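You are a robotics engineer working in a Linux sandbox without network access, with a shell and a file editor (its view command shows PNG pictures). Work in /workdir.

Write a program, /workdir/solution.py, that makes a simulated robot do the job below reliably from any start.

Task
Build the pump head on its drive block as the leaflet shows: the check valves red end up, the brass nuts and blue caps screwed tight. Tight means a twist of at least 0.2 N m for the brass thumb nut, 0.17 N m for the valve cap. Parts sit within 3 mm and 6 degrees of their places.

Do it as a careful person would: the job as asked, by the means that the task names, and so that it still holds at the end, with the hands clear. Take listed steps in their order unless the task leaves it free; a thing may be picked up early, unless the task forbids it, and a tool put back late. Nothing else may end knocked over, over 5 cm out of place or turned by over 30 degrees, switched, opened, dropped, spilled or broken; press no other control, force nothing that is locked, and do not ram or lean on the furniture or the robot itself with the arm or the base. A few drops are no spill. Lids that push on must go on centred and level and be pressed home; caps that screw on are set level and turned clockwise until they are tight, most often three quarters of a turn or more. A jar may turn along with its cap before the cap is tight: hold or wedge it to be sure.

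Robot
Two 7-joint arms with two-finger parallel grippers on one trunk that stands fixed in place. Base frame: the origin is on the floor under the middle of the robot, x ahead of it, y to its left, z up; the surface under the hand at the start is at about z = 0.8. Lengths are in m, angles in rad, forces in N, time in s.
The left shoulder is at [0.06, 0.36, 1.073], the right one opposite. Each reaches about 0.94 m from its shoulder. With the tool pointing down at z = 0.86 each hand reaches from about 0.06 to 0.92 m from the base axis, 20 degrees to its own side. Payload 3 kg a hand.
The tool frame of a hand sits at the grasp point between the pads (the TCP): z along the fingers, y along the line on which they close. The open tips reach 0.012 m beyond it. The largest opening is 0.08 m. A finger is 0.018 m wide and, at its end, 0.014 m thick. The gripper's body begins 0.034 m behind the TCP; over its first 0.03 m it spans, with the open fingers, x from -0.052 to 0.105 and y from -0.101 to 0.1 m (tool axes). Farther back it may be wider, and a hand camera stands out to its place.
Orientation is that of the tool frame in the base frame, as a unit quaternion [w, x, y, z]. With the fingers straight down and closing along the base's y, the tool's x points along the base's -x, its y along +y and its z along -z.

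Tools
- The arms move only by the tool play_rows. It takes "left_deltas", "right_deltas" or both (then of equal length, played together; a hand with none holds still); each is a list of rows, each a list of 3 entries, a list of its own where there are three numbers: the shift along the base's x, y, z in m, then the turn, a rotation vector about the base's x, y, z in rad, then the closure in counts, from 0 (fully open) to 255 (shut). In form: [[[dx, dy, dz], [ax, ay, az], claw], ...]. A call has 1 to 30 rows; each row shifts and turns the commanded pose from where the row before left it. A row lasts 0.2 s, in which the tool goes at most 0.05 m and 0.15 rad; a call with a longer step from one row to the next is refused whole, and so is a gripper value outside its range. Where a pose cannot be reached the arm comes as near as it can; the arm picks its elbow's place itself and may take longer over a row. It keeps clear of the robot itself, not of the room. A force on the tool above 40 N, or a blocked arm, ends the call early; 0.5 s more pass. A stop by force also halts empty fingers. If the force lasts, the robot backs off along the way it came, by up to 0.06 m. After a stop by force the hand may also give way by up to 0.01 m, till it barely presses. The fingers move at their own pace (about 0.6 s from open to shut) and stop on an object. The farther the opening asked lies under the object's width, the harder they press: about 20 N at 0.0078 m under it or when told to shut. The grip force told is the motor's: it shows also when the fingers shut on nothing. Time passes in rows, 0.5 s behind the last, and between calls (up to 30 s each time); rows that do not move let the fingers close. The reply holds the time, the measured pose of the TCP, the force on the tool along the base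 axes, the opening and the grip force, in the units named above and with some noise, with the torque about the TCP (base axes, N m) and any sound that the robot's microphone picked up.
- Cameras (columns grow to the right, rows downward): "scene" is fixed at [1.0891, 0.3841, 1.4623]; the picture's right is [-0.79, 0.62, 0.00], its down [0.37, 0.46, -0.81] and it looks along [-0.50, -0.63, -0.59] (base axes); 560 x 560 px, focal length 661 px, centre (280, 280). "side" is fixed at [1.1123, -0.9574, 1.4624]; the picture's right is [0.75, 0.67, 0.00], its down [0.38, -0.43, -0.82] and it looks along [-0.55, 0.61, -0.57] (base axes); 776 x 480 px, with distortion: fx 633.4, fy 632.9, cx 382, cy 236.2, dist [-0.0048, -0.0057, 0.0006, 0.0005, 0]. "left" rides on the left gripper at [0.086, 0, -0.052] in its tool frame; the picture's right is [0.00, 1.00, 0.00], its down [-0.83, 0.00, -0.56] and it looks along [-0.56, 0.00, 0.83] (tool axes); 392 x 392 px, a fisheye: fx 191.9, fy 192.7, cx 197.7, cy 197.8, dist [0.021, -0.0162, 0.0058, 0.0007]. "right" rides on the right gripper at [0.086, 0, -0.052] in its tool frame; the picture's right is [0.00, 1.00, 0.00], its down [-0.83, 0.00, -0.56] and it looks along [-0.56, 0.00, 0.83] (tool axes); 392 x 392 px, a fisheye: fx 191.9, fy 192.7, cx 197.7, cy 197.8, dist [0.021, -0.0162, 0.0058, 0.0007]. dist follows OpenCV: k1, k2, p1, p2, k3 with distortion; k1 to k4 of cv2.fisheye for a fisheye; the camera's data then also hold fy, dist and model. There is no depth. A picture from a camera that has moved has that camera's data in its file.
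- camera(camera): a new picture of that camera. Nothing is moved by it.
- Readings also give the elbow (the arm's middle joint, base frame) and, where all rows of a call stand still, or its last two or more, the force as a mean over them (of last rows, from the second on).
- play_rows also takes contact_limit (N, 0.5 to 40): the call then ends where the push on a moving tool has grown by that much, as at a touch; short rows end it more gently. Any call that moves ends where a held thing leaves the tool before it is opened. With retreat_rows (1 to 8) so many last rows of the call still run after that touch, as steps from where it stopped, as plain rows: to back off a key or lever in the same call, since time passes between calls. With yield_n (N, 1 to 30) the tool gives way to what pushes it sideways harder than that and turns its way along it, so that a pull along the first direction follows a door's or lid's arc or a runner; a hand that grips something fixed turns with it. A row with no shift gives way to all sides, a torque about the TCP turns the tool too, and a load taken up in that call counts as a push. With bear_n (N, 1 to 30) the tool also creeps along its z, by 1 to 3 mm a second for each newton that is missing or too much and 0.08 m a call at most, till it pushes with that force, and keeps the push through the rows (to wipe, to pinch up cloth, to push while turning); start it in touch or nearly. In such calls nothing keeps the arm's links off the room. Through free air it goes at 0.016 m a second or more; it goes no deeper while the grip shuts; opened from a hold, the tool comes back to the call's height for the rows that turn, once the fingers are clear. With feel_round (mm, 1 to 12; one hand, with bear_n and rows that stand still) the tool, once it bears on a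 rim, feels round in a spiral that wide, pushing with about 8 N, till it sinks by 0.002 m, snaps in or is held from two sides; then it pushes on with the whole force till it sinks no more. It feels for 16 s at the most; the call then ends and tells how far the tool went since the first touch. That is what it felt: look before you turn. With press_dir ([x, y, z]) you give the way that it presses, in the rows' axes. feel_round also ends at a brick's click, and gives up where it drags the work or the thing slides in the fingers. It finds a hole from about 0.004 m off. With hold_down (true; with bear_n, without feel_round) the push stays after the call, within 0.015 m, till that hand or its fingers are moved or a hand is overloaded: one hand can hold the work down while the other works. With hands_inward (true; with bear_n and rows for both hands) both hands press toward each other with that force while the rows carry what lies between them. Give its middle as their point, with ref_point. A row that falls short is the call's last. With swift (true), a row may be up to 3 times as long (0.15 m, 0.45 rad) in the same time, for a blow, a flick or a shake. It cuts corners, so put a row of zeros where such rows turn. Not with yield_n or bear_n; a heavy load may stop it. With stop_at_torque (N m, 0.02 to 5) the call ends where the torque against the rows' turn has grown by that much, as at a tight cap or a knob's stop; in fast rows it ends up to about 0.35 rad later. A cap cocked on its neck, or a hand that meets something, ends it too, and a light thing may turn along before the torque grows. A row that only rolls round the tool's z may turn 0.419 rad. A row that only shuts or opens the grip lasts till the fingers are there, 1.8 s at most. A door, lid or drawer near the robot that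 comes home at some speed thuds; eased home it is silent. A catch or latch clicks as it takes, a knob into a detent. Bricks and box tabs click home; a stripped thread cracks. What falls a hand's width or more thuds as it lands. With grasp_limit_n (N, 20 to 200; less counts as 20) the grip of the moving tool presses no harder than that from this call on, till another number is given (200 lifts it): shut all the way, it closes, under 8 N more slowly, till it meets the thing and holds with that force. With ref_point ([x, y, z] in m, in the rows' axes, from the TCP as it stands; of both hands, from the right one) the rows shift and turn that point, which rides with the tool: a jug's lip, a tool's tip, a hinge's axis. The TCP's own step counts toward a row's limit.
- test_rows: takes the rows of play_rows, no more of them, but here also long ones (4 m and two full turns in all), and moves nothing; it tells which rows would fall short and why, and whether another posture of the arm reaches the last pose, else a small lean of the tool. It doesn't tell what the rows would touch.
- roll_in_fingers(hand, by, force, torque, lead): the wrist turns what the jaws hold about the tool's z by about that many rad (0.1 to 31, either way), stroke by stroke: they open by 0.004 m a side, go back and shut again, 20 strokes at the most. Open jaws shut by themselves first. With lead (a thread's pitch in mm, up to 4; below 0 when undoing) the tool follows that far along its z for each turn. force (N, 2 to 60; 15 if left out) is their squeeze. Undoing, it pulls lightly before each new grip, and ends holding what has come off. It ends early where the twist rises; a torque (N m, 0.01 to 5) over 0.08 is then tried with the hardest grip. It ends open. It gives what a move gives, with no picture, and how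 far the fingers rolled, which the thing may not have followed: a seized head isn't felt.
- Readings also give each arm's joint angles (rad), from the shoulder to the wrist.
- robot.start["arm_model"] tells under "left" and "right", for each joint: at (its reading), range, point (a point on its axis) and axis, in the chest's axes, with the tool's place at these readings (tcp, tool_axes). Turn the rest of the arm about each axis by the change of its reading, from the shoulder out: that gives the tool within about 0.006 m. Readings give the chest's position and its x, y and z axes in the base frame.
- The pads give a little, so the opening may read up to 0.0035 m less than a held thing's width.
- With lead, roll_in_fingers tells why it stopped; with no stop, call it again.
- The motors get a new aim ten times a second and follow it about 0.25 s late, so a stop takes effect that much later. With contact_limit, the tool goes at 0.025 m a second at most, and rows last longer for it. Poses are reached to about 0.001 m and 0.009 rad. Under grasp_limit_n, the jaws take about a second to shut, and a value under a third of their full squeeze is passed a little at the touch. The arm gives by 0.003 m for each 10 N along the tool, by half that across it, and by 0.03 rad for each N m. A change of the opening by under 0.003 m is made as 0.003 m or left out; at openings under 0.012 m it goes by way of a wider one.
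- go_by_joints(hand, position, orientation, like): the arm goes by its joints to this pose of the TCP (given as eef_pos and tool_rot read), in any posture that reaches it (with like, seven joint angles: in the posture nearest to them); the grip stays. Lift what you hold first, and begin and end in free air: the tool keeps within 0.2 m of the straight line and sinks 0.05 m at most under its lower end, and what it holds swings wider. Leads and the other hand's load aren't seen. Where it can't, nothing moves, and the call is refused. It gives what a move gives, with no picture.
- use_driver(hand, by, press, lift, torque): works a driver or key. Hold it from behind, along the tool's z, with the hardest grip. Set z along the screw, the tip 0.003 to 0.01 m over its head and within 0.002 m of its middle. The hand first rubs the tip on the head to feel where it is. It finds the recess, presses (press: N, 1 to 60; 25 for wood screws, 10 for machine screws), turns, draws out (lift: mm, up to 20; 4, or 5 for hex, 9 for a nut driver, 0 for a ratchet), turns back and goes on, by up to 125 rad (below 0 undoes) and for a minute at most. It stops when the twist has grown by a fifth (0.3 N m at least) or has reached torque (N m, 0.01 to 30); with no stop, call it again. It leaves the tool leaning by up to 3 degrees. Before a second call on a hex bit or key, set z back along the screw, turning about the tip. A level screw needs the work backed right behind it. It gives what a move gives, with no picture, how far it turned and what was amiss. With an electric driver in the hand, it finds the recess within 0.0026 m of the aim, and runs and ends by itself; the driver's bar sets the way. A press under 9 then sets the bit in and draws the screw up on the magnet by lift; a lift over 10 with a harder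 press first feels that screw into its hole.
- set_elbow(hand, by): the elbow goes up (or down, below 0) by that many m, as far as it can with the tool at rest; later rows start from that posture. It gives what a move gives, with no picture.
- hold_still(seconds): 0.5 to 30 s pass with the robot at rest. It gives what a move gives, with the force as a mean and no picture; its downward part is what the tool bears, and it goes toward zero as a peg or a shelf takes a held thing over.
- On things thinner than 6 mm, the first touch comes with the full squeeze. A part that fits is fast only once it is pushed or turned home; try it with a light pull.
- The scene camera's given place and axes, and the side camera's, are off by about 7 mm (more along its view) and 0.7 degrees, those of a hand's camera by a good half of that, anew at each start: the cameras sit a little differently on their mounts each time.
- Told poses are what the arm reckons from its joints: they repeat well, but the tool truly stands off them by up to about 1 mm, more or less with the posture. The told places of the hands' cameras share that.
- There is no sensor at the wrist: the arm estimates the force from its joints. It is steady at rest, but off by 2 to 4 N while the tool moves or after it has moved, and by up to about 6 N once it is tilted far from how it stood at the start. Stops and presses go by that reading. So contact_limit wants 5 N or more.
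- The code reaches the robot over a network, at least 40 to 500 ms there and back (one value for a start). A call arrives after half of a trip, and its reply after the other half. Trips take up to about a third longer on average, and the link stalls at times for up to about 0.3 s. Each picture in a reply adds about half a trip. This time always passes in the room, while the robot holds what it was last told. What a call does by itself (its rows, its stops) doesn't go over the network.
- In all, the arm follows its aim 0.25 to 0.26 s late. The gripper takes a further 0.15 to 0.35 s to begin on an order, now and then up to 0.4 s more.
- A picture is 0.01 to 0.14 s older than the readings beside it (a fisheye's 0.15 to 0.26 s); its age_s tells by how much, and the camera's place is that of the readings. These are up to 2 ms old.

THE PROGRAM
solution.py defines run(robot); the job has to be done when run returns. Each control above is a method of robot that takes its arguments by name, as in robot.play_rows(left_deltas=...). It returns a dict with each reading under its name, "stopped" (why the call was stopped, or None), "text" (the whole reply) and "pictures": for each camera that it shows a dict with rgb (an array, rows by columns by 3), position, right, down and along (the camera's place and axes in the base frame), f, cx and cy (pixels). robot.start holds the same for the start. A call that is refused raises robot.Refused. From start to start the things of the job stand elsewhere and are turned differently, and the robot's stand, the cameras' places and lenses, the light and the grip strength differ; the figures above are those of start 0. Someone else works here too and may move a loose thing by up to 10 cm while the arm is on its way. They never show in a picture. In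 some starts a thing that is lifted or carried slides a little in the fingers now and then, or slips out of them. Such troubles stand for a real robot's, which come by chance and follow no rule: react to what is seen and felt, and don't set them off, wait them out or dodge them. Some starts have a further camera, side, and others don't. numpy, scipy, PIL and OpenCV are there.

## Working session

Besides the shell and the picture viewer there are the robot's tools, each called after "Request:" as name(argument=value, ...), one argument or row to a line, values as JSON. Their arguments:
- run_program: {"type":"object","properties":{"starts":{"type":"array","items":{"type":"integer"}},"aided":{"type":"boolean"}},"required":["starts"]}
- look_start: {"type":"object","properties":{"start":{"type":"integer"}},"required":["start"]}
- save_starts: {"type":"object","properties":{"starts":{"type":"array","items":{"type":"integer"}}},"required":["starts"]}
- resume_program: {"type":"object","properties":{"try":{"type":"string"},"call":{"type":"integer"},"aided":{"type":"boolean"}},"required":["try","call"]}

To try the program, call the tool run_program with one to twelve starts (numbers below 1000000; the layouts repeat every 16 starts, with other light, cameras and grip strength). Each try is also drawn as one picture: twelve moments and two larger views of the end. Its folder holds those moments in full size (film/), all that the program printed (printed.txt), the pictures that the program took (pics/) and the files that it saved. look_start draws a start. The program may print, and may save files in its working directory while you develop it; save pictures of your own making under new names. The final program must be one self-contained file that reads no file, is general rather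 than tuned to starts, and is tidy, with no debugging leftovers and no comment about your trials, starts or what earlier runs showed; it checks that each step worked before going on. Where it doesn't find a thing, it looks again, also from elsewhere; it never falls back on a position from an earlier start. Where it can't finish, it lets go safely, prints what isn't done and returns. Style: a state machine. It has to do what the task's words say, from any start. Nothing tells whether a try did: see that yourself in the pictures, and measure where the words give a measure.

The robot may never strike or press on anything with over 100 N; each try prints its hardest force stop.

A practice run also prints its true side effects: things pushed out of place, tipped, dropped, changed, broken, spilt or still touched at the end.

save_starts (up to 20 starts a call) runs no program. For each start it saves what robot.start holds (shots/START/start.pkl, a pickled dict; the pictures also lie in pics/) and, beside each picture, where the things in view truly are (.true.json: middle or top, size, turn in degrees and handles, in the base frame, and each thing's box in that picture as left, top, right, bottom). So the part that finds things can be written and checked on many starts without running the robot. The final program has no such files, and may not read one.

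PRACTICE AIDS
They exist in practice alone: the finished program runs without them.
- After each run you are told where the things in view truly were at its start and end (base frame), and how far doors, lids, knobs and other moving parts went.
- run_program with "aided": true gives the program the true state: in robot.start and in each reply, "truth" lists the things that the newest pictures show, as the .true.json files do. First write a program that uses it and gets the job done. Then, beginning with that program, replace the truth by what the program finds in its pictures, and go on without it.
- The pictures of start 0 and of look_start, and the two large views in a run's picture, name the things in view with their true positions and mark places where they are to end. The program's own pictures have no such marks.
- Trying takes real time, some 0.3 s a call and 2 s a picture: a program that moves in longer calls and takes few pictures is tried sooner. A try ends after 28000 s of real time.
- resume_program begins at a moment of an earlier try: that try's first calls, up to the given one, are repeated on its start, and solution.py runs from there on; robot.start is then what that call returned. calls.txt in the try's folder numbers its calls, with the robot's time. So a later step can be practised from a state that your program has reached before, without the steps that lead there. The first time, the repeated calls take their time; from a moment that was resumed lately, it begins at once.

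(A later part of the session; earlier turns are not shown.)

```bash
cd /workdir && cat src/30_find.py src/40_arm.py
```

```text
# ---------------------------------------------------------------------------- finding things

CELL = 0.002
LEVEL = 0.006
WORK_AREA = (np.array([0.24, -0.8]), np.array([1.12, 0.8]))
Mark = namedtuple("Mark", "kind points weights")
Find = namedtuple("Find", "merit thing")


class Chart:
    """Maps of a patch of the bench from above, at any height, fused from several views."""
    MESH = 8

    def __init__(self, views, low, high, blockers=()):
        self.views, self.low, self.blockers = views, low, blockers
        self.size = np.ceil((high - low) / CELL / self.MESH).astype(int)
        knots = np.moveaxis(np.indices(self.size), 0, -1) * self.MESH + (self.MESH - 1) / 2
        self.knots = low + knots * CELL
        self.layers = {}

    def sightings(self, height):
        """For each view: the window that it covers, the pixel of each cell there, and its weight."""
        points = np.dstack([self.knots, np.full(self.size, BENCH + height)]).reshape(-1, 3)
        for view in self.views:
            away = norm(points - view.eye)
            weight = (view.eye[2] - BENCH - height) / away ** 3 * view.shows(points) * (away < 0.62)
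            for blocker in self.blockers:
                weight[blocker.hides(points, view.eye, 0.006)] = 0
            weight = np.maximum(weight, 0).reshape(self.size).astype(np.float32)
            x, y, wide, high = cv2.boundingRect((weight > 0).astype(np.uint8))
            if wide:
                window = np.s_[y:y + high, x:x + wide]
                pixels = view.project(points.reshape(*self.size, 3)[window]).astype(np.float32)
                yield (view, np.s_[y * self.MESH:(y + high) * self.MESH, x * self.MESH:(x + wide) * self.MESH],
                       *(cv2.resize(a, None, fx=self.MESH, fy=self.MESH) for a in (pixels, weight[window])))

    def layer(self, kind, level):
        """The likeness to a paint, or the edges as complex numbers at twice their normal's angle."""
        if (kind, level) not in self.layers:
            total = np.zeros(self.size * self.MESH, np.complex64 if kind == "edges" else np.float32)
            weights = np.full(total.shape, 0.5, np.float32)
            for view, window, pixels, weight in self.sightings(level * LEVEL):
                values = cv2.remap(view.map(kind), pixels, None, cv2.INTER_LINEAR)
                if kind == "edges":
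                    uu, uv, vv = cv2.split(values)
                    by_x, by_y = np.gradient(pixels, axis=(0, 1))
                    u, v = np.moveaxis(by_x + 1j * by_y, -1, 0)
                    field = uu * u * u + 2 * uv * u * v + vv * v * v
                    values = field / (np.abs(field) + 1e-6) * (uu + vv) / (uu + vv + 60)
                total[window] += weight * values
                weights[window] += weight
            self.layers[kind, level] = total / weights
        return self.layers[kind, level]

    def peaks(self, marks, turns, stride, count):
        """The places and turns in which marks agree best with the maps, as (score, x, y, turn)."""
        border = math.ceil(max(norm(mark.points[:, :2]).max() for mark in marks) / CELL / stride)
        rows, columns = self.size * self.MESH // stride
        padded = {}

        def shifted(kind, point):
            key = kind, round(point[2] / LEVEL)
            if key not in padded:
                coarse = self.layer(*key)[:rows * stride, :columns * stride]
                padded[key] = np.pad(coarse.reshape(rows, stride, columns, stride).mean((1, 3)), border)
            i, j = np.rint(point[:2] / CELL / stride).astype(int) + border
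            return padded[key][i:i + rows, j:j + columns]

        best, best_turn = np.zeros((2, rows, columns), np.float32)
        for turn in turns:
            score = np.zeros((rows, columns), np.float32)
            for kind, points, weights in marks:
                weights = np.conj(weights * np.exp(2j * turn)) if kind == "edges" else weights
                for point, weight in zip(apply(upright(0, 0, 0, turn), points), weights.tolist()):
                    score += (weight * shifted(kind, point)).real
            best_turn[score > best] = turn
            best = np.maximum(best, score)
        tops = np.argwhere((best == cv2.dilate(best, np.ones((9, 9)))) & (best > 0.15))
        tops = sorted(tops, key=lambda top: -best[tuple(top)])[:count]
        return [(best[tuple(top)], *(self.low + (top * stride + (stride - 1) / 2) * CELL),
                 best_turn[tuple(top)]) for top in tops]


def thinned(points, most=60):
    return points[np.unique(np.linspace(0, len(points) - 1, most).astype(int))]


def edge_mark(shape, rest):
    """The level outlines of a shape in a resting pose, as they show from above."""
    points, along, _, _ = shape.outline(apply(inverse(rest), apply(rest, shape.middle) + UP))
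    along = along @ rest[:3, :3].T
    kept = thinned(np.flatnonzero(np.abs(along[:, 2]) < 0.3), 90)
    return Mark("edges", apply(rest, points[kept]), -(along[kept] @ [1, 1j, 0]) ** 2 / len(kept))


def paint_mark(shape, rest):
    """Points within the paint of a shape in a resting pose, and points close around it."""
    if shape is LEAFLET:
        grid = np.array(list(itertools.product(np.linspace(-0.23, 0.23, 11), (-0.13, -0.1, -0.06, 0, 0.08), [0])))
        ahead = np.linspace((-0.19, -0.115, 0), (0.19, -0.115, 0), 9)
        points = np.vstack([apply(shape.painted[0].place, grid), ahead])
        within = (np.abs(points[:, 0]) < 0.2) & (points[:, 2] > 0)
    else:
        steps = np.arange(-shape.radius - 0.008, shape.radius + 0.008, 0.0015)
        points = np.array(list(itertools.product(steps, steps, [0]))) + apply(rest, shape.middle) * [1, 1, 0]
        local, eye = apply(inverse(rest), points), apply(inverse(rest), 100 * UP)
        within, close, about = (shape.hides(local, eye, grown, shape.painted) for grown in (-0.001, 0.003, 0.006))
        within &= ~shape.hides(local, eye, 0.0, [s for s in shape.solids[:2] if shape is BLOCK and s not in shape.painted])
        paint = np.vstack([apply(rest @ s.place, s.cloud()) for s in shape.painted])[:, 2]
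        points[:, 2] = paint.max() - min(0.004, np.ptp(paint) / 2)
        kept = np.append(thinned(np.flatnonzero(within), 40), thinned(np.flatnonzero(about & ~close), 30))
        points, within = points[kept], within[kept]
    return Mark(shape.colour, points, np.where(within, 1 / within.sum(), -0.7 / (~within).sum()))


def best_views(thing, views, blockers, most=4):
    """The views that show a thing from nearest by."""
    points = thinned(thing.cloud(), 20)
    worth = {view: in_sight(points, view, blockers, thing).mean() / norm(thing.middle - view.eye) for view in views}
    return [view for view in sorted(views, key=worth.get, reverse=True)[:most] if worth[view] > 0]


def paint_share(thing, mark, views, blockers):
    """How well a thing's place in the views has its colour, against its surroundings."""
    points = apply(thing.pose, mark.points)
    total, weights = np.zeros(len(points)), np.full(len(points), 0.3)
    for view in views:
        weight = in_sight(points, view, blockers, thing) / norm(points - view.eye) ** 2
        total += weight * sample(view.map(mark.kind), view.project(points))
        weights += weight
    return float(total / weights @ mark.weights)


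def spot(shape, chart, count, rest=np.eye(4), reach=5.0):
    """The likeliest places of a shape on a chart, each refined on the views and rated."""
    marks = [edge_mark(shape, rest)] + ([paint_mark(shape, rest)] if shape.colour else [])
    extent = norm(marks[0].points[:, :2]).max()
    stride = 1 + int(extent / 0.06)
    standing = abs(rest[2, 2]) > 0.9
    circle = math.pi if standing and shape is not LEAFLET else math.tau
    turns = np.linspace(0, circle, math.ceil(circle * extent / (1.5 * stride * CELL)), endpoint=False)
    finds = []
    for score, x, y, turn in chart.peaks(marks, [0.0] if standing and shape.is_round else turns, stride, count):
        thing = Thing(shape, upright(x, y, BENCH, turn) @ rest)
        views = best_views(thing, chart.views, chart.blockers, 8 if shape is LEAFLET else 4)
        if views:
            fit([thing], views, reach=reach, blockers=chart.blockers)
            edges = support(thing, views, chart.blockers)
            paint = paint_share(Thing(shape, thing.pose @ inverse(rest)), marks[1], views, chart.blockers) if shape.colour else edges
            thing.info = (score, edges, paint)
            finds.append(Find((edges ** 2 * max(paint, 0) * score / len(marks)) ** 0.25, thing))
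    return sorted(finds, key=lambda find: -find.merit)

# ---------------------------------------------------------------------------- the arms

FULL_OPENING = 0.08
UPPER_ARM, FOREARM, ELBOW_SET = 0.3266, 0.3928, 0.0825
WRIST_BACK, WRIST_ASIDE, LINK_RADIUS = 0.207, 0.088, 0.052
HAND_BOXES = [(np.array(low), np.array(high)) for low, high in (
    ((-0.023, -0.102, -0.055), (0.023, 0.102, -0.034)),  # palm
    ((-0.032, -0.102, -0.155), (0.032, 0.102, -0.055)),  # body
    ((-0.053, -0.019, -0.083), (-0.03, 0.019, -0.045)),  # box at the back
    ((0.068, -0.016, -0.083), (0.106, 0.016, -0.046)),  # camera
    ((0.03, -0.008, -0.1), (0.07, 0.008, -0.068)))]  # camera stalk
CARRY_HEIGHT = BENCH + 0.06
HIGH = BENCH + 0.34


def pose_of(stance):
    """The tool's pose for a stance: x, y, z, the heading of its camera side, lean and roll.

    The fingers lean toward the camera side, about the line on which they close.
    """
    pose = frame(stance[:3])
    pose[:3, :3] = Rotation.from_euler("ZYX", stance[3:] * [1, -1, 1] + [0, 0, math.pi]).as_matrix()
    return pose


def stance_of(pose):
    yaw, pitch, roll = Rotation.from_matrix(pose[:3, :3]).as_euler("ZYX")
    return np.append(pose[:3, 3], [yaw, -pitch, wrap(roll - math.pi)])


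def stance_at(point, yaw, lean=0.0, roll=0.0):
    return np.append(point, [yaw, lean, roll])


def stance_with_eye(eye, yaw, lean):
    return stance_at(eye - apply(pose_of(stance_at((0, 0, 0), yaw, lean)), CAMERA_AT), yaw, lean)


def raised(stance, by):
    return stance + [0, 0, by, 0, 0, 0]


def between(a, b, shift=0.04, turn=0.14):
    """Evenly spaced stances from just after a up to b."""
    count = max(1, math.ceil(norm(b[:3] - a[:3]) / shift), math.ceil(norm(b[3:] - a[3:]) / turn))
    return [a + (b - a) * (i + 1) / count for i in range(count)]


def box_gap(points, low, high):
    beyond = np.maximum(low - points, points - high)
    return norm(np.maximum(beyond, 0)) + np.minimum(beyond.max(-1), 0)


def line_gap(points, a, b):
    along = np.clip((points - a) @ (b - a) / ((b - a) @ (b - a)), 0, 1)
    return norm(points - a - along[:, None] * (b - a))


class Arm:
    """One arm: its reach, its room to move, its moves, its grip and its camera."""

    def __init__(self, robot, side, readings):
        self.robot, self.side, self.readings = robot, side, readings
        model = robot.start["arm_model"][side]
        self.shoulder = np.add(robot.start["chest position"], model["point"][0])
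        sign = math.copysign(1, np.dot(model["axis"][6], model["tool_axes"][2]))
        self.roll_range = sorted(sign * limit for limit in model["range"][6])
        self.mount = Mount()
        self.aim = self.pose
        self.claw = 0
        self.held, self.hold = None, None

    # Readings

    def reading(self, name):
        return self.readings[f"{self.side}_{name}"]

    @property
    def pose(self):
        turn = Rotation.from_quat(np.roll(self.reading("tool_rot"), -1))
        return frame(self.reading("eef_pos"), turn.as_rotvec())

    @property
    def stance(self):
        return stance_of(self.aim)

    @property
    def opening(self):
        return self.reading("grip_width")

    def call(self, control, **arguments):
        reply = getattr(self.robot, control)(**arguments)
        self.readings.update(reply)
        if self.held:
            self.held.pose = self.pose @ self.hold
        return reply

    def look(self):
        picture = self.call("camera", camera=self.side)["pictures"][self.side]
        return View(picture, self.mount, self.pose, self.opening)

    def viewpoint(self, target, cloud, yaw, lean, slant, distance, yaw_cost=0.5):
        """The clear stance nearest to a wish: to see `target` from so far, at such a slant."""
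        grid = np.array(list(itertools.product(
            yaw + np.arange(-12, 12) * math.tau / 24, {lean, -0.5, -0.25, 0.0, 0.3, 0.6, 0.8},
            {slant, -0.6, -0.3, 0.0, 0.3, 0.6, 0.9}, distance * np.array([1, 1.2, 1.5, 1.9, 2.4]))))
        off_centre = grid[:, 2] + grid[:, 1] - CAMERA_SLANT
        grid = grid[(off_centre > -0.68) & (off_centre < 0.35)]
        cost = np.abs(grid - [yaw, lean, slant, distance]) @ [yaw_cost, 1.0, 1.0, 1.5 / distance]
        for yaw, lean, slant, distance in grid[np.argsort(cost)]:
            eye = target + distance * (math.sin(slant) * heading(yaw) + math.cos(slant) * UP)
            if norm(eye - self.shoulder) < 1.0:
                stance = stance_with_eye(eye, yaw, lean)
                if self.can_take(stance, cloud, self.opening):
                    return stance
        return None

    # Reach and room

    def posture(self, pose):
        """Wrist, elbow, stretch to spare and the wrist's angle to spare, with the elbow up."""
        axis = pose[:3, 2]
        hub = pose[:3, 3] - WRIST_BACK * axis
        inward = back = unit(self.shoulder - hub)
        for _ in range(3):
            aside = back + 0.6 * inward
            aside = unit(aside - (aside @ axis) * axis)
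            wrist = hub + WRIST_ASIDE * aside
            span = math.dist(wrist, self.shoulder)
            ahead = (wrist - self.shoulder) / span
            above = unit(UP - ahead[2] * ahead)
            out = (span ** 2 + UPPER_ARM ** 2 - FOREARM ** 2) / (2 * span)
            elbow = self.shoulder + out * ahead + math.sqrt(max(UPPER_ARM ** 2 - out ** 2, 0)) * above
            back = unit(elbow + ELBOW_SET * above - wrist)
        low, high = self.roll_range
        roll = math.atan2(-aside @ pose[:3, 1], aside @ pose[:3, 0])
        bend = math.atan2(back @ aside, -back @ axis)
        return (wrist, elbow, min(UPPER_ARM + FOREARM - span, span - 0.26),
                min((high - low) / 2 - abs(wrap(roll - (high + low) / 2)), bend + 0.3))

    def spare_reach(self, stance):
        """How much farther the arm could stretch here; below 0 where it can't take the stance."""
        _, _, stretch, angle = self.posture(pose_of(stance))
        return stretch if angle > 0.12 else -1.0

    def room(self, stance, cloud, opening, load=True):
        """The least gap from the arm (and its load) to a cloud of points, and to the bench."""
        pose = pose_of(stance)
        low, high = np.array(HAND_BOXES + finger_boxes(opening)).transpose(1, 0, 2)
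        floor = pose[2, 3] + np.minimum(low * pose[2, :3], high * pose[2, :3]).sum(1).min() - BENCH
        local = (cloud - pose[:3, 3]) @ pose[:3, :3]
        local = local[box_gap(local, low.min(0), high.max(0)) < (0.07 if self.held else 0.02)]
        gaps = [box_gap(local[:, None], low, high).min(initial=0.02)]
        if self.held and load:
            shape, inside = self.held.shape, apply(inverse(self.hold), local)
            gaps.append(box_gap(inside, shape.low, shape.high).min(initial=0.03) - 0.01)
        wrist, elbow, _, _ = self.posture(pose)
        tall = cloud[cloud[:, 2] > min(wrist[2], pose[2, 3] - 0.15 * pose[2, 2]) - 0.1]
        cheek = wrist + 0.08 * unit(np.cross(pose[:3, 2], wrist - pose[:3, 3]))
        for a, b in ((apply(pose, (0, 0, -0.15)), apply(pose, (0, 0, -0.24))),
                     (wrist, cheek), (cheek, elbow), ((wrist + elbow) / 2, elbow)):
            gaps.append(line_gap(tall, a, b).min(initial=1.0) - LINK_RADIUS)
        return min(gaps), floor

    def can_take(self, stance, cloud, opening, gap=0.012, spare=0.004):
        return self.spare_reach(stance) > spare and min(self.room(stance, cloud, opening)) > gap

    def lowest_point(self, stance):
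        """The height of the finger tips, or of the load's underside."""
        tips = stance[2] - 0.015
        if not self.held:
            return tips
        return min(tips, apply(pose_of(stance) @ self.hold, self.held.shape.cloud)[:, 2].min())

    # Moves

    def play(self, stances, **options):
        """Plays rows through the stances.  Returns why the robot stopped early, or None."""
        for first in range(0, len(stances), 30):
            rows = []
            for pose in map(pose_of, stances[first:first + 30]):
                rows.append([(pose[:3, 3] - self.aim[:3, 3]).tolist(),
                             turn_between(self.aim, pose).tolist(), self.claw])
                self.aim = pose
            reply = self.call("play_rows", **{f"{self.side}_deltas": rows}, **options)
            if reply["stopped"]:
                self.aim = self.pose
                return reply["stopped"]
        return None

    def slide(self, goal, step=0.02, **options):
        """Goes straight to a stance close by."""
        start = self.stance
        goal = np.append(goal[:3], start[3:] + wrap(goal[3:] - start[3:]))
        return self.play(between(start, goal, step), **options)

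    def lifted(self, stance, height):
        """The stance raised to carry its load over the bench, and on to a height if in reach."""
        stance = raised(stance, max(0.0, CARRY_HEIGHT - self.lowest_point(stance)))
        while stance[2] < height and self.spare_reach(raised(stance, 0.01)) > 0.002:
            stance = raised(stance, 0.01)
        return stance

    def routes(self, start, goal):
        """Ways to a goal, the plainest first: up, across (perhaps by a further point) and down."""
        turn = wrap(goal[3] - start[3])
        middle = (start[:2] + goal[:2]) / 2
        inward = unit(self.shoulder[:2] - middle)
        detours = [middle + inward * a + inward[::-1] * [b, -b] for a, b in (
            (0, 0), (0.1, 0), (-0.1, 0), (0.1, 0.15), (0.1, -0.15), (-0.15, 0.15), (-0.15, -0.15))]
        for height in BENCH + np.array([0, 0.1, 0.13, 0.16, 0.2, 0.25, 0.3, 0.35, 0.4]):
            ends = [(self.lifted(start, height), self.lifted(end, height), end) for end in (
                goal + [0, 0, 0, start[3] + by - goal[3], 0, 0]
                for by in (turn, turn - math.copysign(math.tau, turn)))]
            yield from ends
            if height > BENCH + 0.15:
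                for (first, last, end), detour, share in itertools.product(ends, detours, (1, 0, 0.5)):
                    turned = (first + share * (last - first))[3:]
                    yield first, np.concatenate([detour, [height], turned]), last, end

    def route(self, goal, cloud, start=None, most=None):
        """A way to the goal that is within reach and clear of the cloud, or None."""
        start = self.stance if start is None else start
        for first, *further, end in itertools.islice(self.routes(start, goal), most):
            across = [first] + [s for a, b in zip([first] + further, further) for s in between(a, b, 0.02, 0.1)]
            upward = between(start, first, 0.02)[1:] + between(across[-1], end, 0.02)
            if (all(self.spare_reach(s) > 0.001 for s in across + upward)
                    and all(min(self.room(s, cloud, self.opening)) > 0.01 for s in across)
                    and all(self.room(s, cloud, self.opening, False)[0] > 0 for s in upward)):
                return [start, first] + further + [end]
        return None

    def travel(self, goal, cloud):
        points = self.route(goal, cloud)
        if points is None:
            raise Trouble(f"the {self.side} arm has no clear way")
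        stances = []
            if norm(b - a) > 1e-4:
                stances += between(a, b, 0.04 if norm((b - a)[:2]) > 1e-4 else 0.025) + [b]
        stop = self.play(stances + points[-1:] * 2)
        if stop:
            raise Trouble(f"the {self.side} arm was {stop}")
        if norm(self.pose[:3, 3] - goal[:3]) > 0.006:
            self.aim = self.pose
            raise Trouble(f"the {self.side} arm fell short")

    def settle(self, goal):
        """Trims the pose in free air.  The arm ignores tiny steps, so each goes by a small hop."""
        target = pose_of(goal)
        self.slide(goal)
        for _ in range(3):
            miss, twist = self.pose[:3, 3] - goal[:3], turn_between(target, self.pose)
            if norm(miss * [1, 1, 0.4]) < 0.0005 and norm(twist * [0.5, 0.5, 1]) < 0.004:
                return
            self.aim = nudged(target, 0.7 * miss, 0.7 * twist)
            self.play([goal + [0, 0, 0.003, 0.02, 0, 0], goal])

    def feel_toward(self, goal, step=0.004, limit=7):
        """Goes straight to a stance close by, till it touches.  Returns how far it fell short."""
        short = norm(self.pose[:3, 3] - goal[:3])
        for attempt in range(4):
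            stop = self.slide(goal, step, contact_limit=limit)
            before, short = short, norm(self.pose[:3, 3] - goal[:3])
            if not stop or short < 0.0015 or (attempt and short > before - 0.001):
                break
            step = 0.002
        return short

    def bear_down(self, force, rows=3, **options):
        """Presses straight down on the spot with a force."""
        self.play([self.stance] * rows, bear_n=force, press_dir=[0, 0, -1], **options)
        self.aim = self.pose

    def rise(self, by):
        goal = raised(self.stance, by)
        self.play(between(self.stance, goal, 0.015) + [goal] * 2)

    def open_to(self, opening):
        self.claw = int(np.clip(round(255 * (1 - opening / FULL_OPENING)), 0, 255))
        self.play([self.stance])

    def release(self, opening):
        self.held = None
        self.open_to(opening)
```

```bash
cd /workdir && cat src/50_plan.py
```

```text
# ---------------------------------------------------------------------------- planning

# How each kind of part is gripped and fitted, in the leaflet's order.  `width` lies between the
# pads and `grip` is the height of the grasp point over the part's foot.  `places` lie along the
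# block, on the `base` part.  The foot meets the base at the height `entry`, may be let go at
# `release` and ends at `seat`.
Fitting = namedtuple("Fitting", "shape width grip places base entry release seat twist")
BORES, STUDS = (-BORE_X, BORE_X), (-STUD_X, STUD_X)
FITTINGS = (
    Fitting(PISTON, 0.0138, 0.037, BORES, BLOCK, 0.05, 0.036, 0.026, None),
    Fitting(PLATE, 0.032, 0.022, (0,), BLOCK, 0.105, 0.0525, 0.05, None),
    Fitting(SEAL, 0.0138, 0.0138, BORES, PLATE, 0.092, 0.069, 0.068, None),
    Fitting(HEAD, 0.032, 0.022, (0,), BLOCK, 0.105, 0.068, 0.068, None),
    Fitting(NUT, 0.0256, 0.016, STUDS, BLOCK, 0.105, 0.096, 0.096, 0.2),
    Fitting(VALVE, 0.0098, 0.026, BORES, HEAD, 0.11, 0.098, 0.096, None),
    Fitting(CAP, 0.0226, 0.024, BORES, HEAD, 0.12, 0.102, 0.1, 0.17),
    Fitting(LINK, 0.063, 0.025, (0,), HEAD, 0.126, 0.118, 0.118, None))
LEANS = (0.0, 0.2, -0.2, 0.35, -0.35, 0.48, -0.48, 0.58, -0.58, 0.7, 0.8)
SLANTS = tuple(itertools.product(LEANS, (0.0, 0.12, -0.12, 0.24, -0.24)))
PLUMB, NEAR_PLUMB = ((0.0, 0.0),), ((0.0, 0.0), (0.2, 0.0), (-0.2, 0.0))
ALL_ROUND = np.arange(24) * math.tau / 24
PLAY = 0.017  # how much wider than a part the fingers open
PAD = 0.007  # how far beyond the grasp point the pads take hold
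PLUG_WIDTH = 0.013

Grasp = namedtuple("Grasp", "cost arm stance hold width")


def near(cloud, point, distance=0.4):
    return cloud[norm(cloud[:, :2] - point[:2]) < distance]


def easy_yaw(arm, point):
    """The heading of the camera side that leaves the wrist well within its range."""
    toward = arm.shoulder - point
    return math.atan2(toward[1], toward[0]) + 0.5


def turns_of(shape):
    """The turns about its axis that leave a part looking the same."""
    return ALL_ROUND if shape.is_round else np.array([0, math.pi])


def over_bench(arm, stance, opening):
    """The stance, raised if the hand would otherwise touch the bench."""
    return raised(stance, max(0.0, 0.0018 - arm.room(stance, np.zeros((0, 3)), opening)[1]))


def handles(fitting):
    """Where a part can be gripped: the offset along it, the camera side's heading, and the width."""
    shape, width = fitting.shape, fitting.width
    if shape is LINK:
        return ([(0, yaw + math.pi / 2, width) for yaw in turns_of(shape)]
                + [(x, yaw, PLUG_WIDTH) for x in BORES for yaw in ALL_ROUND])
    offsets = {PLATE: (0, 0.008, -0.008, 0.02, -0.02, 0.035, -0.035), HEAD: (0, 0.006, -0.006)}
    return [(x, yaw, width) for x in offsets.get(shape, (0,)) for yaw in turns_of(shape)]


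def grasps(arm, part, fitting, cloud, slants=SLANTS, gap=0.003):
    """The clear ways for an arm to grip a part, the plainest first.

    A grasp that is rolled tips the part as the pads close on it.
    """
    cloud, easy = near(cloud, part.middle), easy_yaw(arm, part.middle) - yaw_of(part.pose)
    for cost, x, yaw, width, lean, roll in sorted(
            (abs(lean) + 5 * abs(roll) + 15 * abs(x) + 0.08 * abs(wrap(yaw - easy)), x, yaw, width, lean, roll)
            for (x, yaw, width), (lean, roll) in itertools.product(handles(fitting), slants)):
        stance = stance_at(apply(part.pose, (x, 0, fitting.grip - PAD)), yaw + yaw_of(part.pose), lean, roll)
        stance[:3] -= PAD * pose_of(stance)[:3, 2]
        if arm.spare_reach(stance) < gap or arm.spare_reach(raised(stance, 0.07)) < gap:
            continue
        stance = over_bench(arm, stance, width + PLAY)
        if all(arm.room(raised(stance, by), cloud, width + PLAY, False)[0] > gap for by in (0, 0.02, 0.04)):
            level = nudged(pose_of(stance), turn=-roll * pose_of(stance)[:3, 0],
                           about=apply(pose_of(stance), (0, 0, PAD)))
            yield Grasp(cost, arm, stance, inverse(level) @ part.pose, width)


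def placings(arm, shape, hold, pose, cloud, opening, rise, yaw, gap=0.002):
    """The turns about its axis in which a held part can be put at a pose, those near `yaw` first."""
    stances = {turn: stance_of(pose @ upright(0, 0, 0, turn) @ inverse(hold)) for turn in turns_of(shape)}
    for turn in sorted(stances, key=lambda t: abs(wrap(stances[t][3] - yaw))):
        way = [raised(stances[turn], by) for by in (0, rise / 3, rise)]
        if (all(arm.spare_reach(stance) > gap for stance in way)
                and all(arm.room(stance, cloud, opening, False)[0] > gap for stance in way)):
            yield turn


def free_spots(shape, start, builder, cloud):
    """Poses on the bench with room for a part, in the builder's reach, the nearest first."""
    spots = np.array(list(itertools.product(np.arange(0.44, 0.84, 0.02), np.arange(-0.6, 0.61, 0.02), [BENCH])))
    away = norm((spots - builder.shoulder)[:, :2])
    spots = spots[(away > 0.42) & (away < 0.77)]
    gaps = KDTree(cloud[:, :2]).query(spots[:, :2])[0]
    cost = norm(spots - start[:3, 3]) + 2 * np.maximum(0.07 - gaps, 0)
    turns = (0,) if shape.is_round else np.array([0, 1, -1, 2, -2, 3]) * math.pi / 6
    for spot, gap in zip(spots[np.argsort(cost)], gaps[np.argsort(cost)]):
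        for turn in turns if gap > 0.04 else ():
            pose = upright(*spot, yaw_of(start) + turn)
            beside = apply(inverse(pose), near(cloud, spot, 0.15)) * [1, 1, 0]
            if box_gap(beside, shape.low, shape.high).min(initial=1.0) > 0.025:
                yield pose
```

```bash
cd /workdir && cat src/60_job.py
```

```text
# ---------------------------------------------------------------------------- the job

CLOSE_UP = np.array([0.003, 0.003, 0.001, 0.002, 0.002, 0.05])
ON_BLOCK = np.array([0.0006, 0.0006, 0.0004, 0.001, 0.001, 0.007])
IN_HAND = np.array([0.0002, 0.0006, 0.0002, 0.002, 0.004, 0.003])
SLID = np.array([0.004, 0.0006, 0.004, 0.004, 0.1, 0.004])
OVERHEAD = 0.13
NOTHING = np.zeros((0, 3))


class Job:
    """The state machine.  Each state is a method that returns the next state."""

    def __init__(self, robot):
        self.robot = robot
        readings = dict(robot.start)
        self.arms = [Arm(robot, side, readings) for side in ("left", "right")]
        self.arm = self.builder = self.block = None
        self.things = []
        self.steps = [(fitting, x) for fitting in FITTINGS for x in fitting.places]
        self.fitting = self.x = self.part = self.grasp = self.spot = self.turn = None
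        self.setbacks = 0

    def run(self):
        state = self.survey
        while state:
            try:
                state = state()
            except (Trouble, self.robot.Refused) as trouble:
                print(f"{state.__name__}: {trouble}")
                state = self.recover

    # What is known

    def cloud(self):
        """Points on all that stands on the bench or the block."""
        held = [arm.held for arm in self.arms]
        return np.vstack([NOTHING] + [t.cloud() for t in self.things if t not in held])

    def base(self):
        return next(t for t in self.things if t.shape is self.fitting.base)

    def place_at(self, height, turn=0.0):
        """The pose of the present part over its place, with its foot so high on the block."""
        base = self.base().pose
        x, y, _ = apply(base, (self.x, 0, 0))
        return upright(x, y, self.block.pose[2, 3] + height, yaw_of(base) + turn)

    def holding_at(self, pose):
        return stance_of(pose @ inverse(self.arm.hold))

    def foot_height(self):
        return self.part.pose[2, 3] - self.block.pose[2, 3]

    # Looking

    def use(self, arm):
        """Makes this the working arm, with the other one out of its way."""
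        if self.arm not in (arm, None):
            self.park(self.arm)
        self.arm = arm

    def park(self, arm):
        side = math.copysign(0.55, arm.shoulder[1])
        arm.travel(stance_at((0.42, side, HIGH + 0.04), math.pi), self.cloud())

    def views_about(self, stance):
        """Views from both sides of a stance and then from the stance itself, where the arm ends."""
        arm, cloud = self.arm, self.cloud()
        while min(arm.room(stance, cloud, arm.opening)) < 0.011 and stance[2] < HIGH:
            stance = raised(stance, 0.005)
        ahead, aside = heading(stance[3] + np.array([0, math.pi / 2]))
        others = [np.append(stance[:3] + a * ahead + b * aside + c * UP, stance[3:]) for a, b, c in (
            (-0.06, 0.04, 0), (-0.06, -0.04, 0), (-0.06, 0, 0.02), (0, 0.06, 0), (0, -0.06, 0),
            (0.04, 0.04, 0), (0.04, -0.04, 0), (0, 0, 0.05))]
        others = [other for other in others if arm.can_take(other, cloud, arm.opening)]
        views = []
        for other in others[:2] + [stance]:
            arm.travel(other, cloud)
            views.append(arm.look())
            if arm.held:
                self.check_hold(views[-1:])
        return views

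    def measure(self, thing, views, spread=CLOSE_UP):
        """Refines a thing's pose.  Tells whether the views show it there."""
        trial = Thing(thing.shape, thing.pose)
        others = [other for other in self.things if other is not thing]
        fit([trial], views, spread, blockers=others)
        score = support(trial, views, others)
        note("measure", thing.shape.name, (trial.pose - thing.pose)[:3, 3] * 1e3, round(score, 2))
        if score > 0.35:
            thing.pose = trial.pose
        return score > 0.35

    def measure_block(self, views):
        before = self.block.pose
        if not self.measure(self.block, views):
            raise Trouble("the drive block is not where it was")
        for thing in self.things:
            if thing.fitted:
                thing.pose = self.block.pose @ inverse(before) @ thing.pose

    def check_hold(self, views):
        """Makes sure that the part still sits in the fingers as it did."""
        arm = self.arm
        if abs(arm.opening - self.grasp.width) > 0.0035:
            arm.held = None
            raise Trouble(f"the {self.part.shape.name} is not in the fingers")
        views = [view.in_hand() for view in views]
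        kept = Thing(self.part.shape, arm.hold)
        fit([kept], views, IN_HAND, reach=3)
        note("hold", (kept.pose - arm.hold)[:3, 3] * 1e3, turn_between(arm.hold, kept.pose) * 1e3, round(support(kept, views), 2))
        return kept.pose

    # States

    def choose(self):
        """Takes up the next step, with the handiest part of its kind."""
        if not self.steps:
            return self.finish
        self.fitting, self.x = self.steps[0]
        loose = [t for t in self.things if t.shape is self.fitting.shape and not t.fitted]
        self.part = min(loose, key=lambda t: norm(t.middle - self.block.middle))
        return self.plan

    def ways_to_fit(self, hold):
        fitting = self.fitting
        cloud = np.vstack([t.cloud() for t in self.things if t is not self.part])
        return placings(self.builder, fitting.shape, hold, self.place_at(fitting.release), cloud,
                        fitting.width + 0.009, OVERHEAD - fitting.release, easy_yaw(self.builder, self.block.middle))

    def find_spot(self, grasp):
        """A pose on the bench where the part can be put from this grasp, for the builder to take."""
        arm, fitting, shape = grasp.arm, self.fitting, self.fitting.shape
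        cloud = np.vstack([t.cloud() for t in self.things if t is not self.part])
        for pose in itertools.islice(free_spots(shape, self.part.pose, self.builder, cloud), 400):
            turn = next(placings(arm, shape, grasp.hold, pose, cloud, grasp.width + PLAY, 0.07,
                                 grasp.stance[3], 0.008), None)
            if turn is None or not self.direct_grasp(Thing(shape, pose), cloud, PLUMB, 0.01):
                continue
            pose = pose @ upright(0, 0, 0, turn)
            if arm.route(stance_of(pose @ inverse(grasp.hold)), cloud, grasp.stance, 4):
                return pose
        return None

    def direct_grasp(self, part, cloud, slants, gap):
        """The plainest grasp from which the builder can fit the part, or None."""
        for grasp in grasps(self.builder, part, self.fitting, cloud, slants, gap):
            if grasp.cost < 0.5 and grasp.width == self.fitting.width and next(self.ways_to_fit(grasp.hold), None) is not None:
                return grasp
        return None

    def plan(self):
        """Finds a grasp from which the part can be fitted, else one to bring it within reach."""
        cloud, self.spot = self.cloud(), None
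        self.grasp = self.direct_grasp(self.part, cloud, PLUMB if self.fitting.twist else NEAR_PLUMB, 0.004)
        if self.grasp:
            return self.approach
        options = [grasp for arm in self.arms
                   for grasp in itertools.islice(grasps(arm, self.part, self.fitting, cloud), 3)]
        for self.grasp in sorted(options, key=lambda g: g.cost + 0.3 * (g.arm is not self.builder)):
            self.spot = self.find_spot(self.grasp)
            if self.spot is not None:
                return self.approach
        return self.drag

    def approach(self):
        """Goes over the part and measures it from close by."""
        self.use(self.grasp.arm)
        self.arm.open_to(FULL_OPENING)
        views = self.views_about(raised(self.grasp.stance, 0.055))
        before = self.part.pose
        if not self.measure(self.part, views):
            return self.search
        self.part.pose = upright(*self.part.pose[:3, 3], yaw_of(self.part.pose))
        self.grasp = self.grasp._replace(stance=stance_of(self.part.pose @ inverse(before) @ pose_of(self.grasp.stance)))
        return self.pick

    def pick(self):
        arm, part, width = self.arm, self.part, self.grasp.width
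        stance = self.grasp.stance
        arm.open_to(width + PLAY)
        arm.slide(raised(stance, 0.04))
        if arm.feel_toward(stance, 0.005) > 0.004:
            raise Trouble(f"something is in the way of the {part.shape.name}")
        arm.settle(stance)
        view = arm.look()
        if support(part, [view], self.things) < 0.2:
            raise Trouble(f"the {part.shape.name} is not between the fingers")
        arm.open_to(0)
        miss = apply(inverse(pose_of(stance)), arm.pose[:3, 3])
        arm.held, arm.hold = part, nudged(self.grasp.hold, -miss * [1, 0, 1])
        arm.rise(0.025)
        arm.hold[1, 3] = self.check_hold([arm.look()])[1, 3]
        return self.carry if self.spot is None else self.set_down

    def set_down(self):
        """Puts the part down on its free spot of the bench."""
        arm = self.arm
        stance = self.holding_at(self.spot)
        arm.travel(raised(stance, 0.015), self.cloud())
        self.check_hold([arm.look()])
        arm.feel_toward(raised(stance, -0.001), 0.002, 6)
        arm.release(self.grasp.width + PLAY)
        self.part.pose = upright(*self.part.pose[:2, 3], BENCH, yaw_of(self.part.pose))
        arm.rise(0.05)
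        return self.plan

    def drag(self):
        raise Trouble("no grasp")

    def carry(self):
        """Brings the part over its place, and measures the place from there."""
        self.turn = next(self.ways_to_fit(self.arm.hold), None)
        if self.turn is None:
            raise Trouble("the hand has no room at the block")
        views = self.views_about(self.holding_at(self.place_at(max(OVERHEAD, self.fitting.entry + 0.022), self.turn)))
        self.measure_block(views)
        if self.base() is not self.block and not self.measure(self.base(), views, ON_BLOCK):
            raise Trouble(f"the {self.base().shape.name} is not on the block")
        return self.insert

    def insert(self):
        """Lowers the part onto its place; where it catches on a rim, it feels for the hole."""
        arm, fitting = self.arm, self.fitting
        over, home = (self.holding_at(self.place_at(z, self.turn)) for z in (fitting.entry + 0.004, fitting.release))
        if arm.feel_toward(over, 0.005) > 0.004:
            raise Trouble("something is in the way over the block")
        arm.settle(over)
        short = arm.feel_toward(home, 0.003)
        note("insert", short, self.foot_height(), arm.reading("force"))
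        arm.look()
        if self.foot_height() > fitting.entry - 0.003:
            arm.bear_down(8, feel_round=3)
            note("felt", self.foot_height(), arm.readings["text"][:300])
            arm.look()
        return self.tighten if fitting.twist else self.let_go

    def tighten(self):
        arm = self.arm
        for _ in range(2):
            reply = arm.call("roll_in_fingers", hand=arm.side, by=20, force=20, torque=0.3, lead=1.0)
            arm.aim = arm.pose
            note("roll", self.foot_height(), reply["text"][:600])
        return self.let_go

    def let_go(self):
        self.arm.release(self.fitting.width + 0.009)
        self.part.pose = self.place_at(self.fitting.seat, self.turn)
        self.arm.rise(0.03)
        return self.inspect

    def inspect(self):
        self.arm.open_to(FULL_OPENING)
        views = self.views_about(raised(self.arm.stance, 0.02))
        self.measure_block(views)
        self.measure(self.part, views, CLOSE_UP * [0.3, 0.3, 3, 1, 1, 0.2])
        self.part.fitted = True
        self.steps.pop(0)
        return self.choose

    def search(self):
        raise Trouble("lost")

    def recover(self):
        return None

    def finish(self):
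        self.park(self.arm)


def run(robot):
    Job(robot).run()
```

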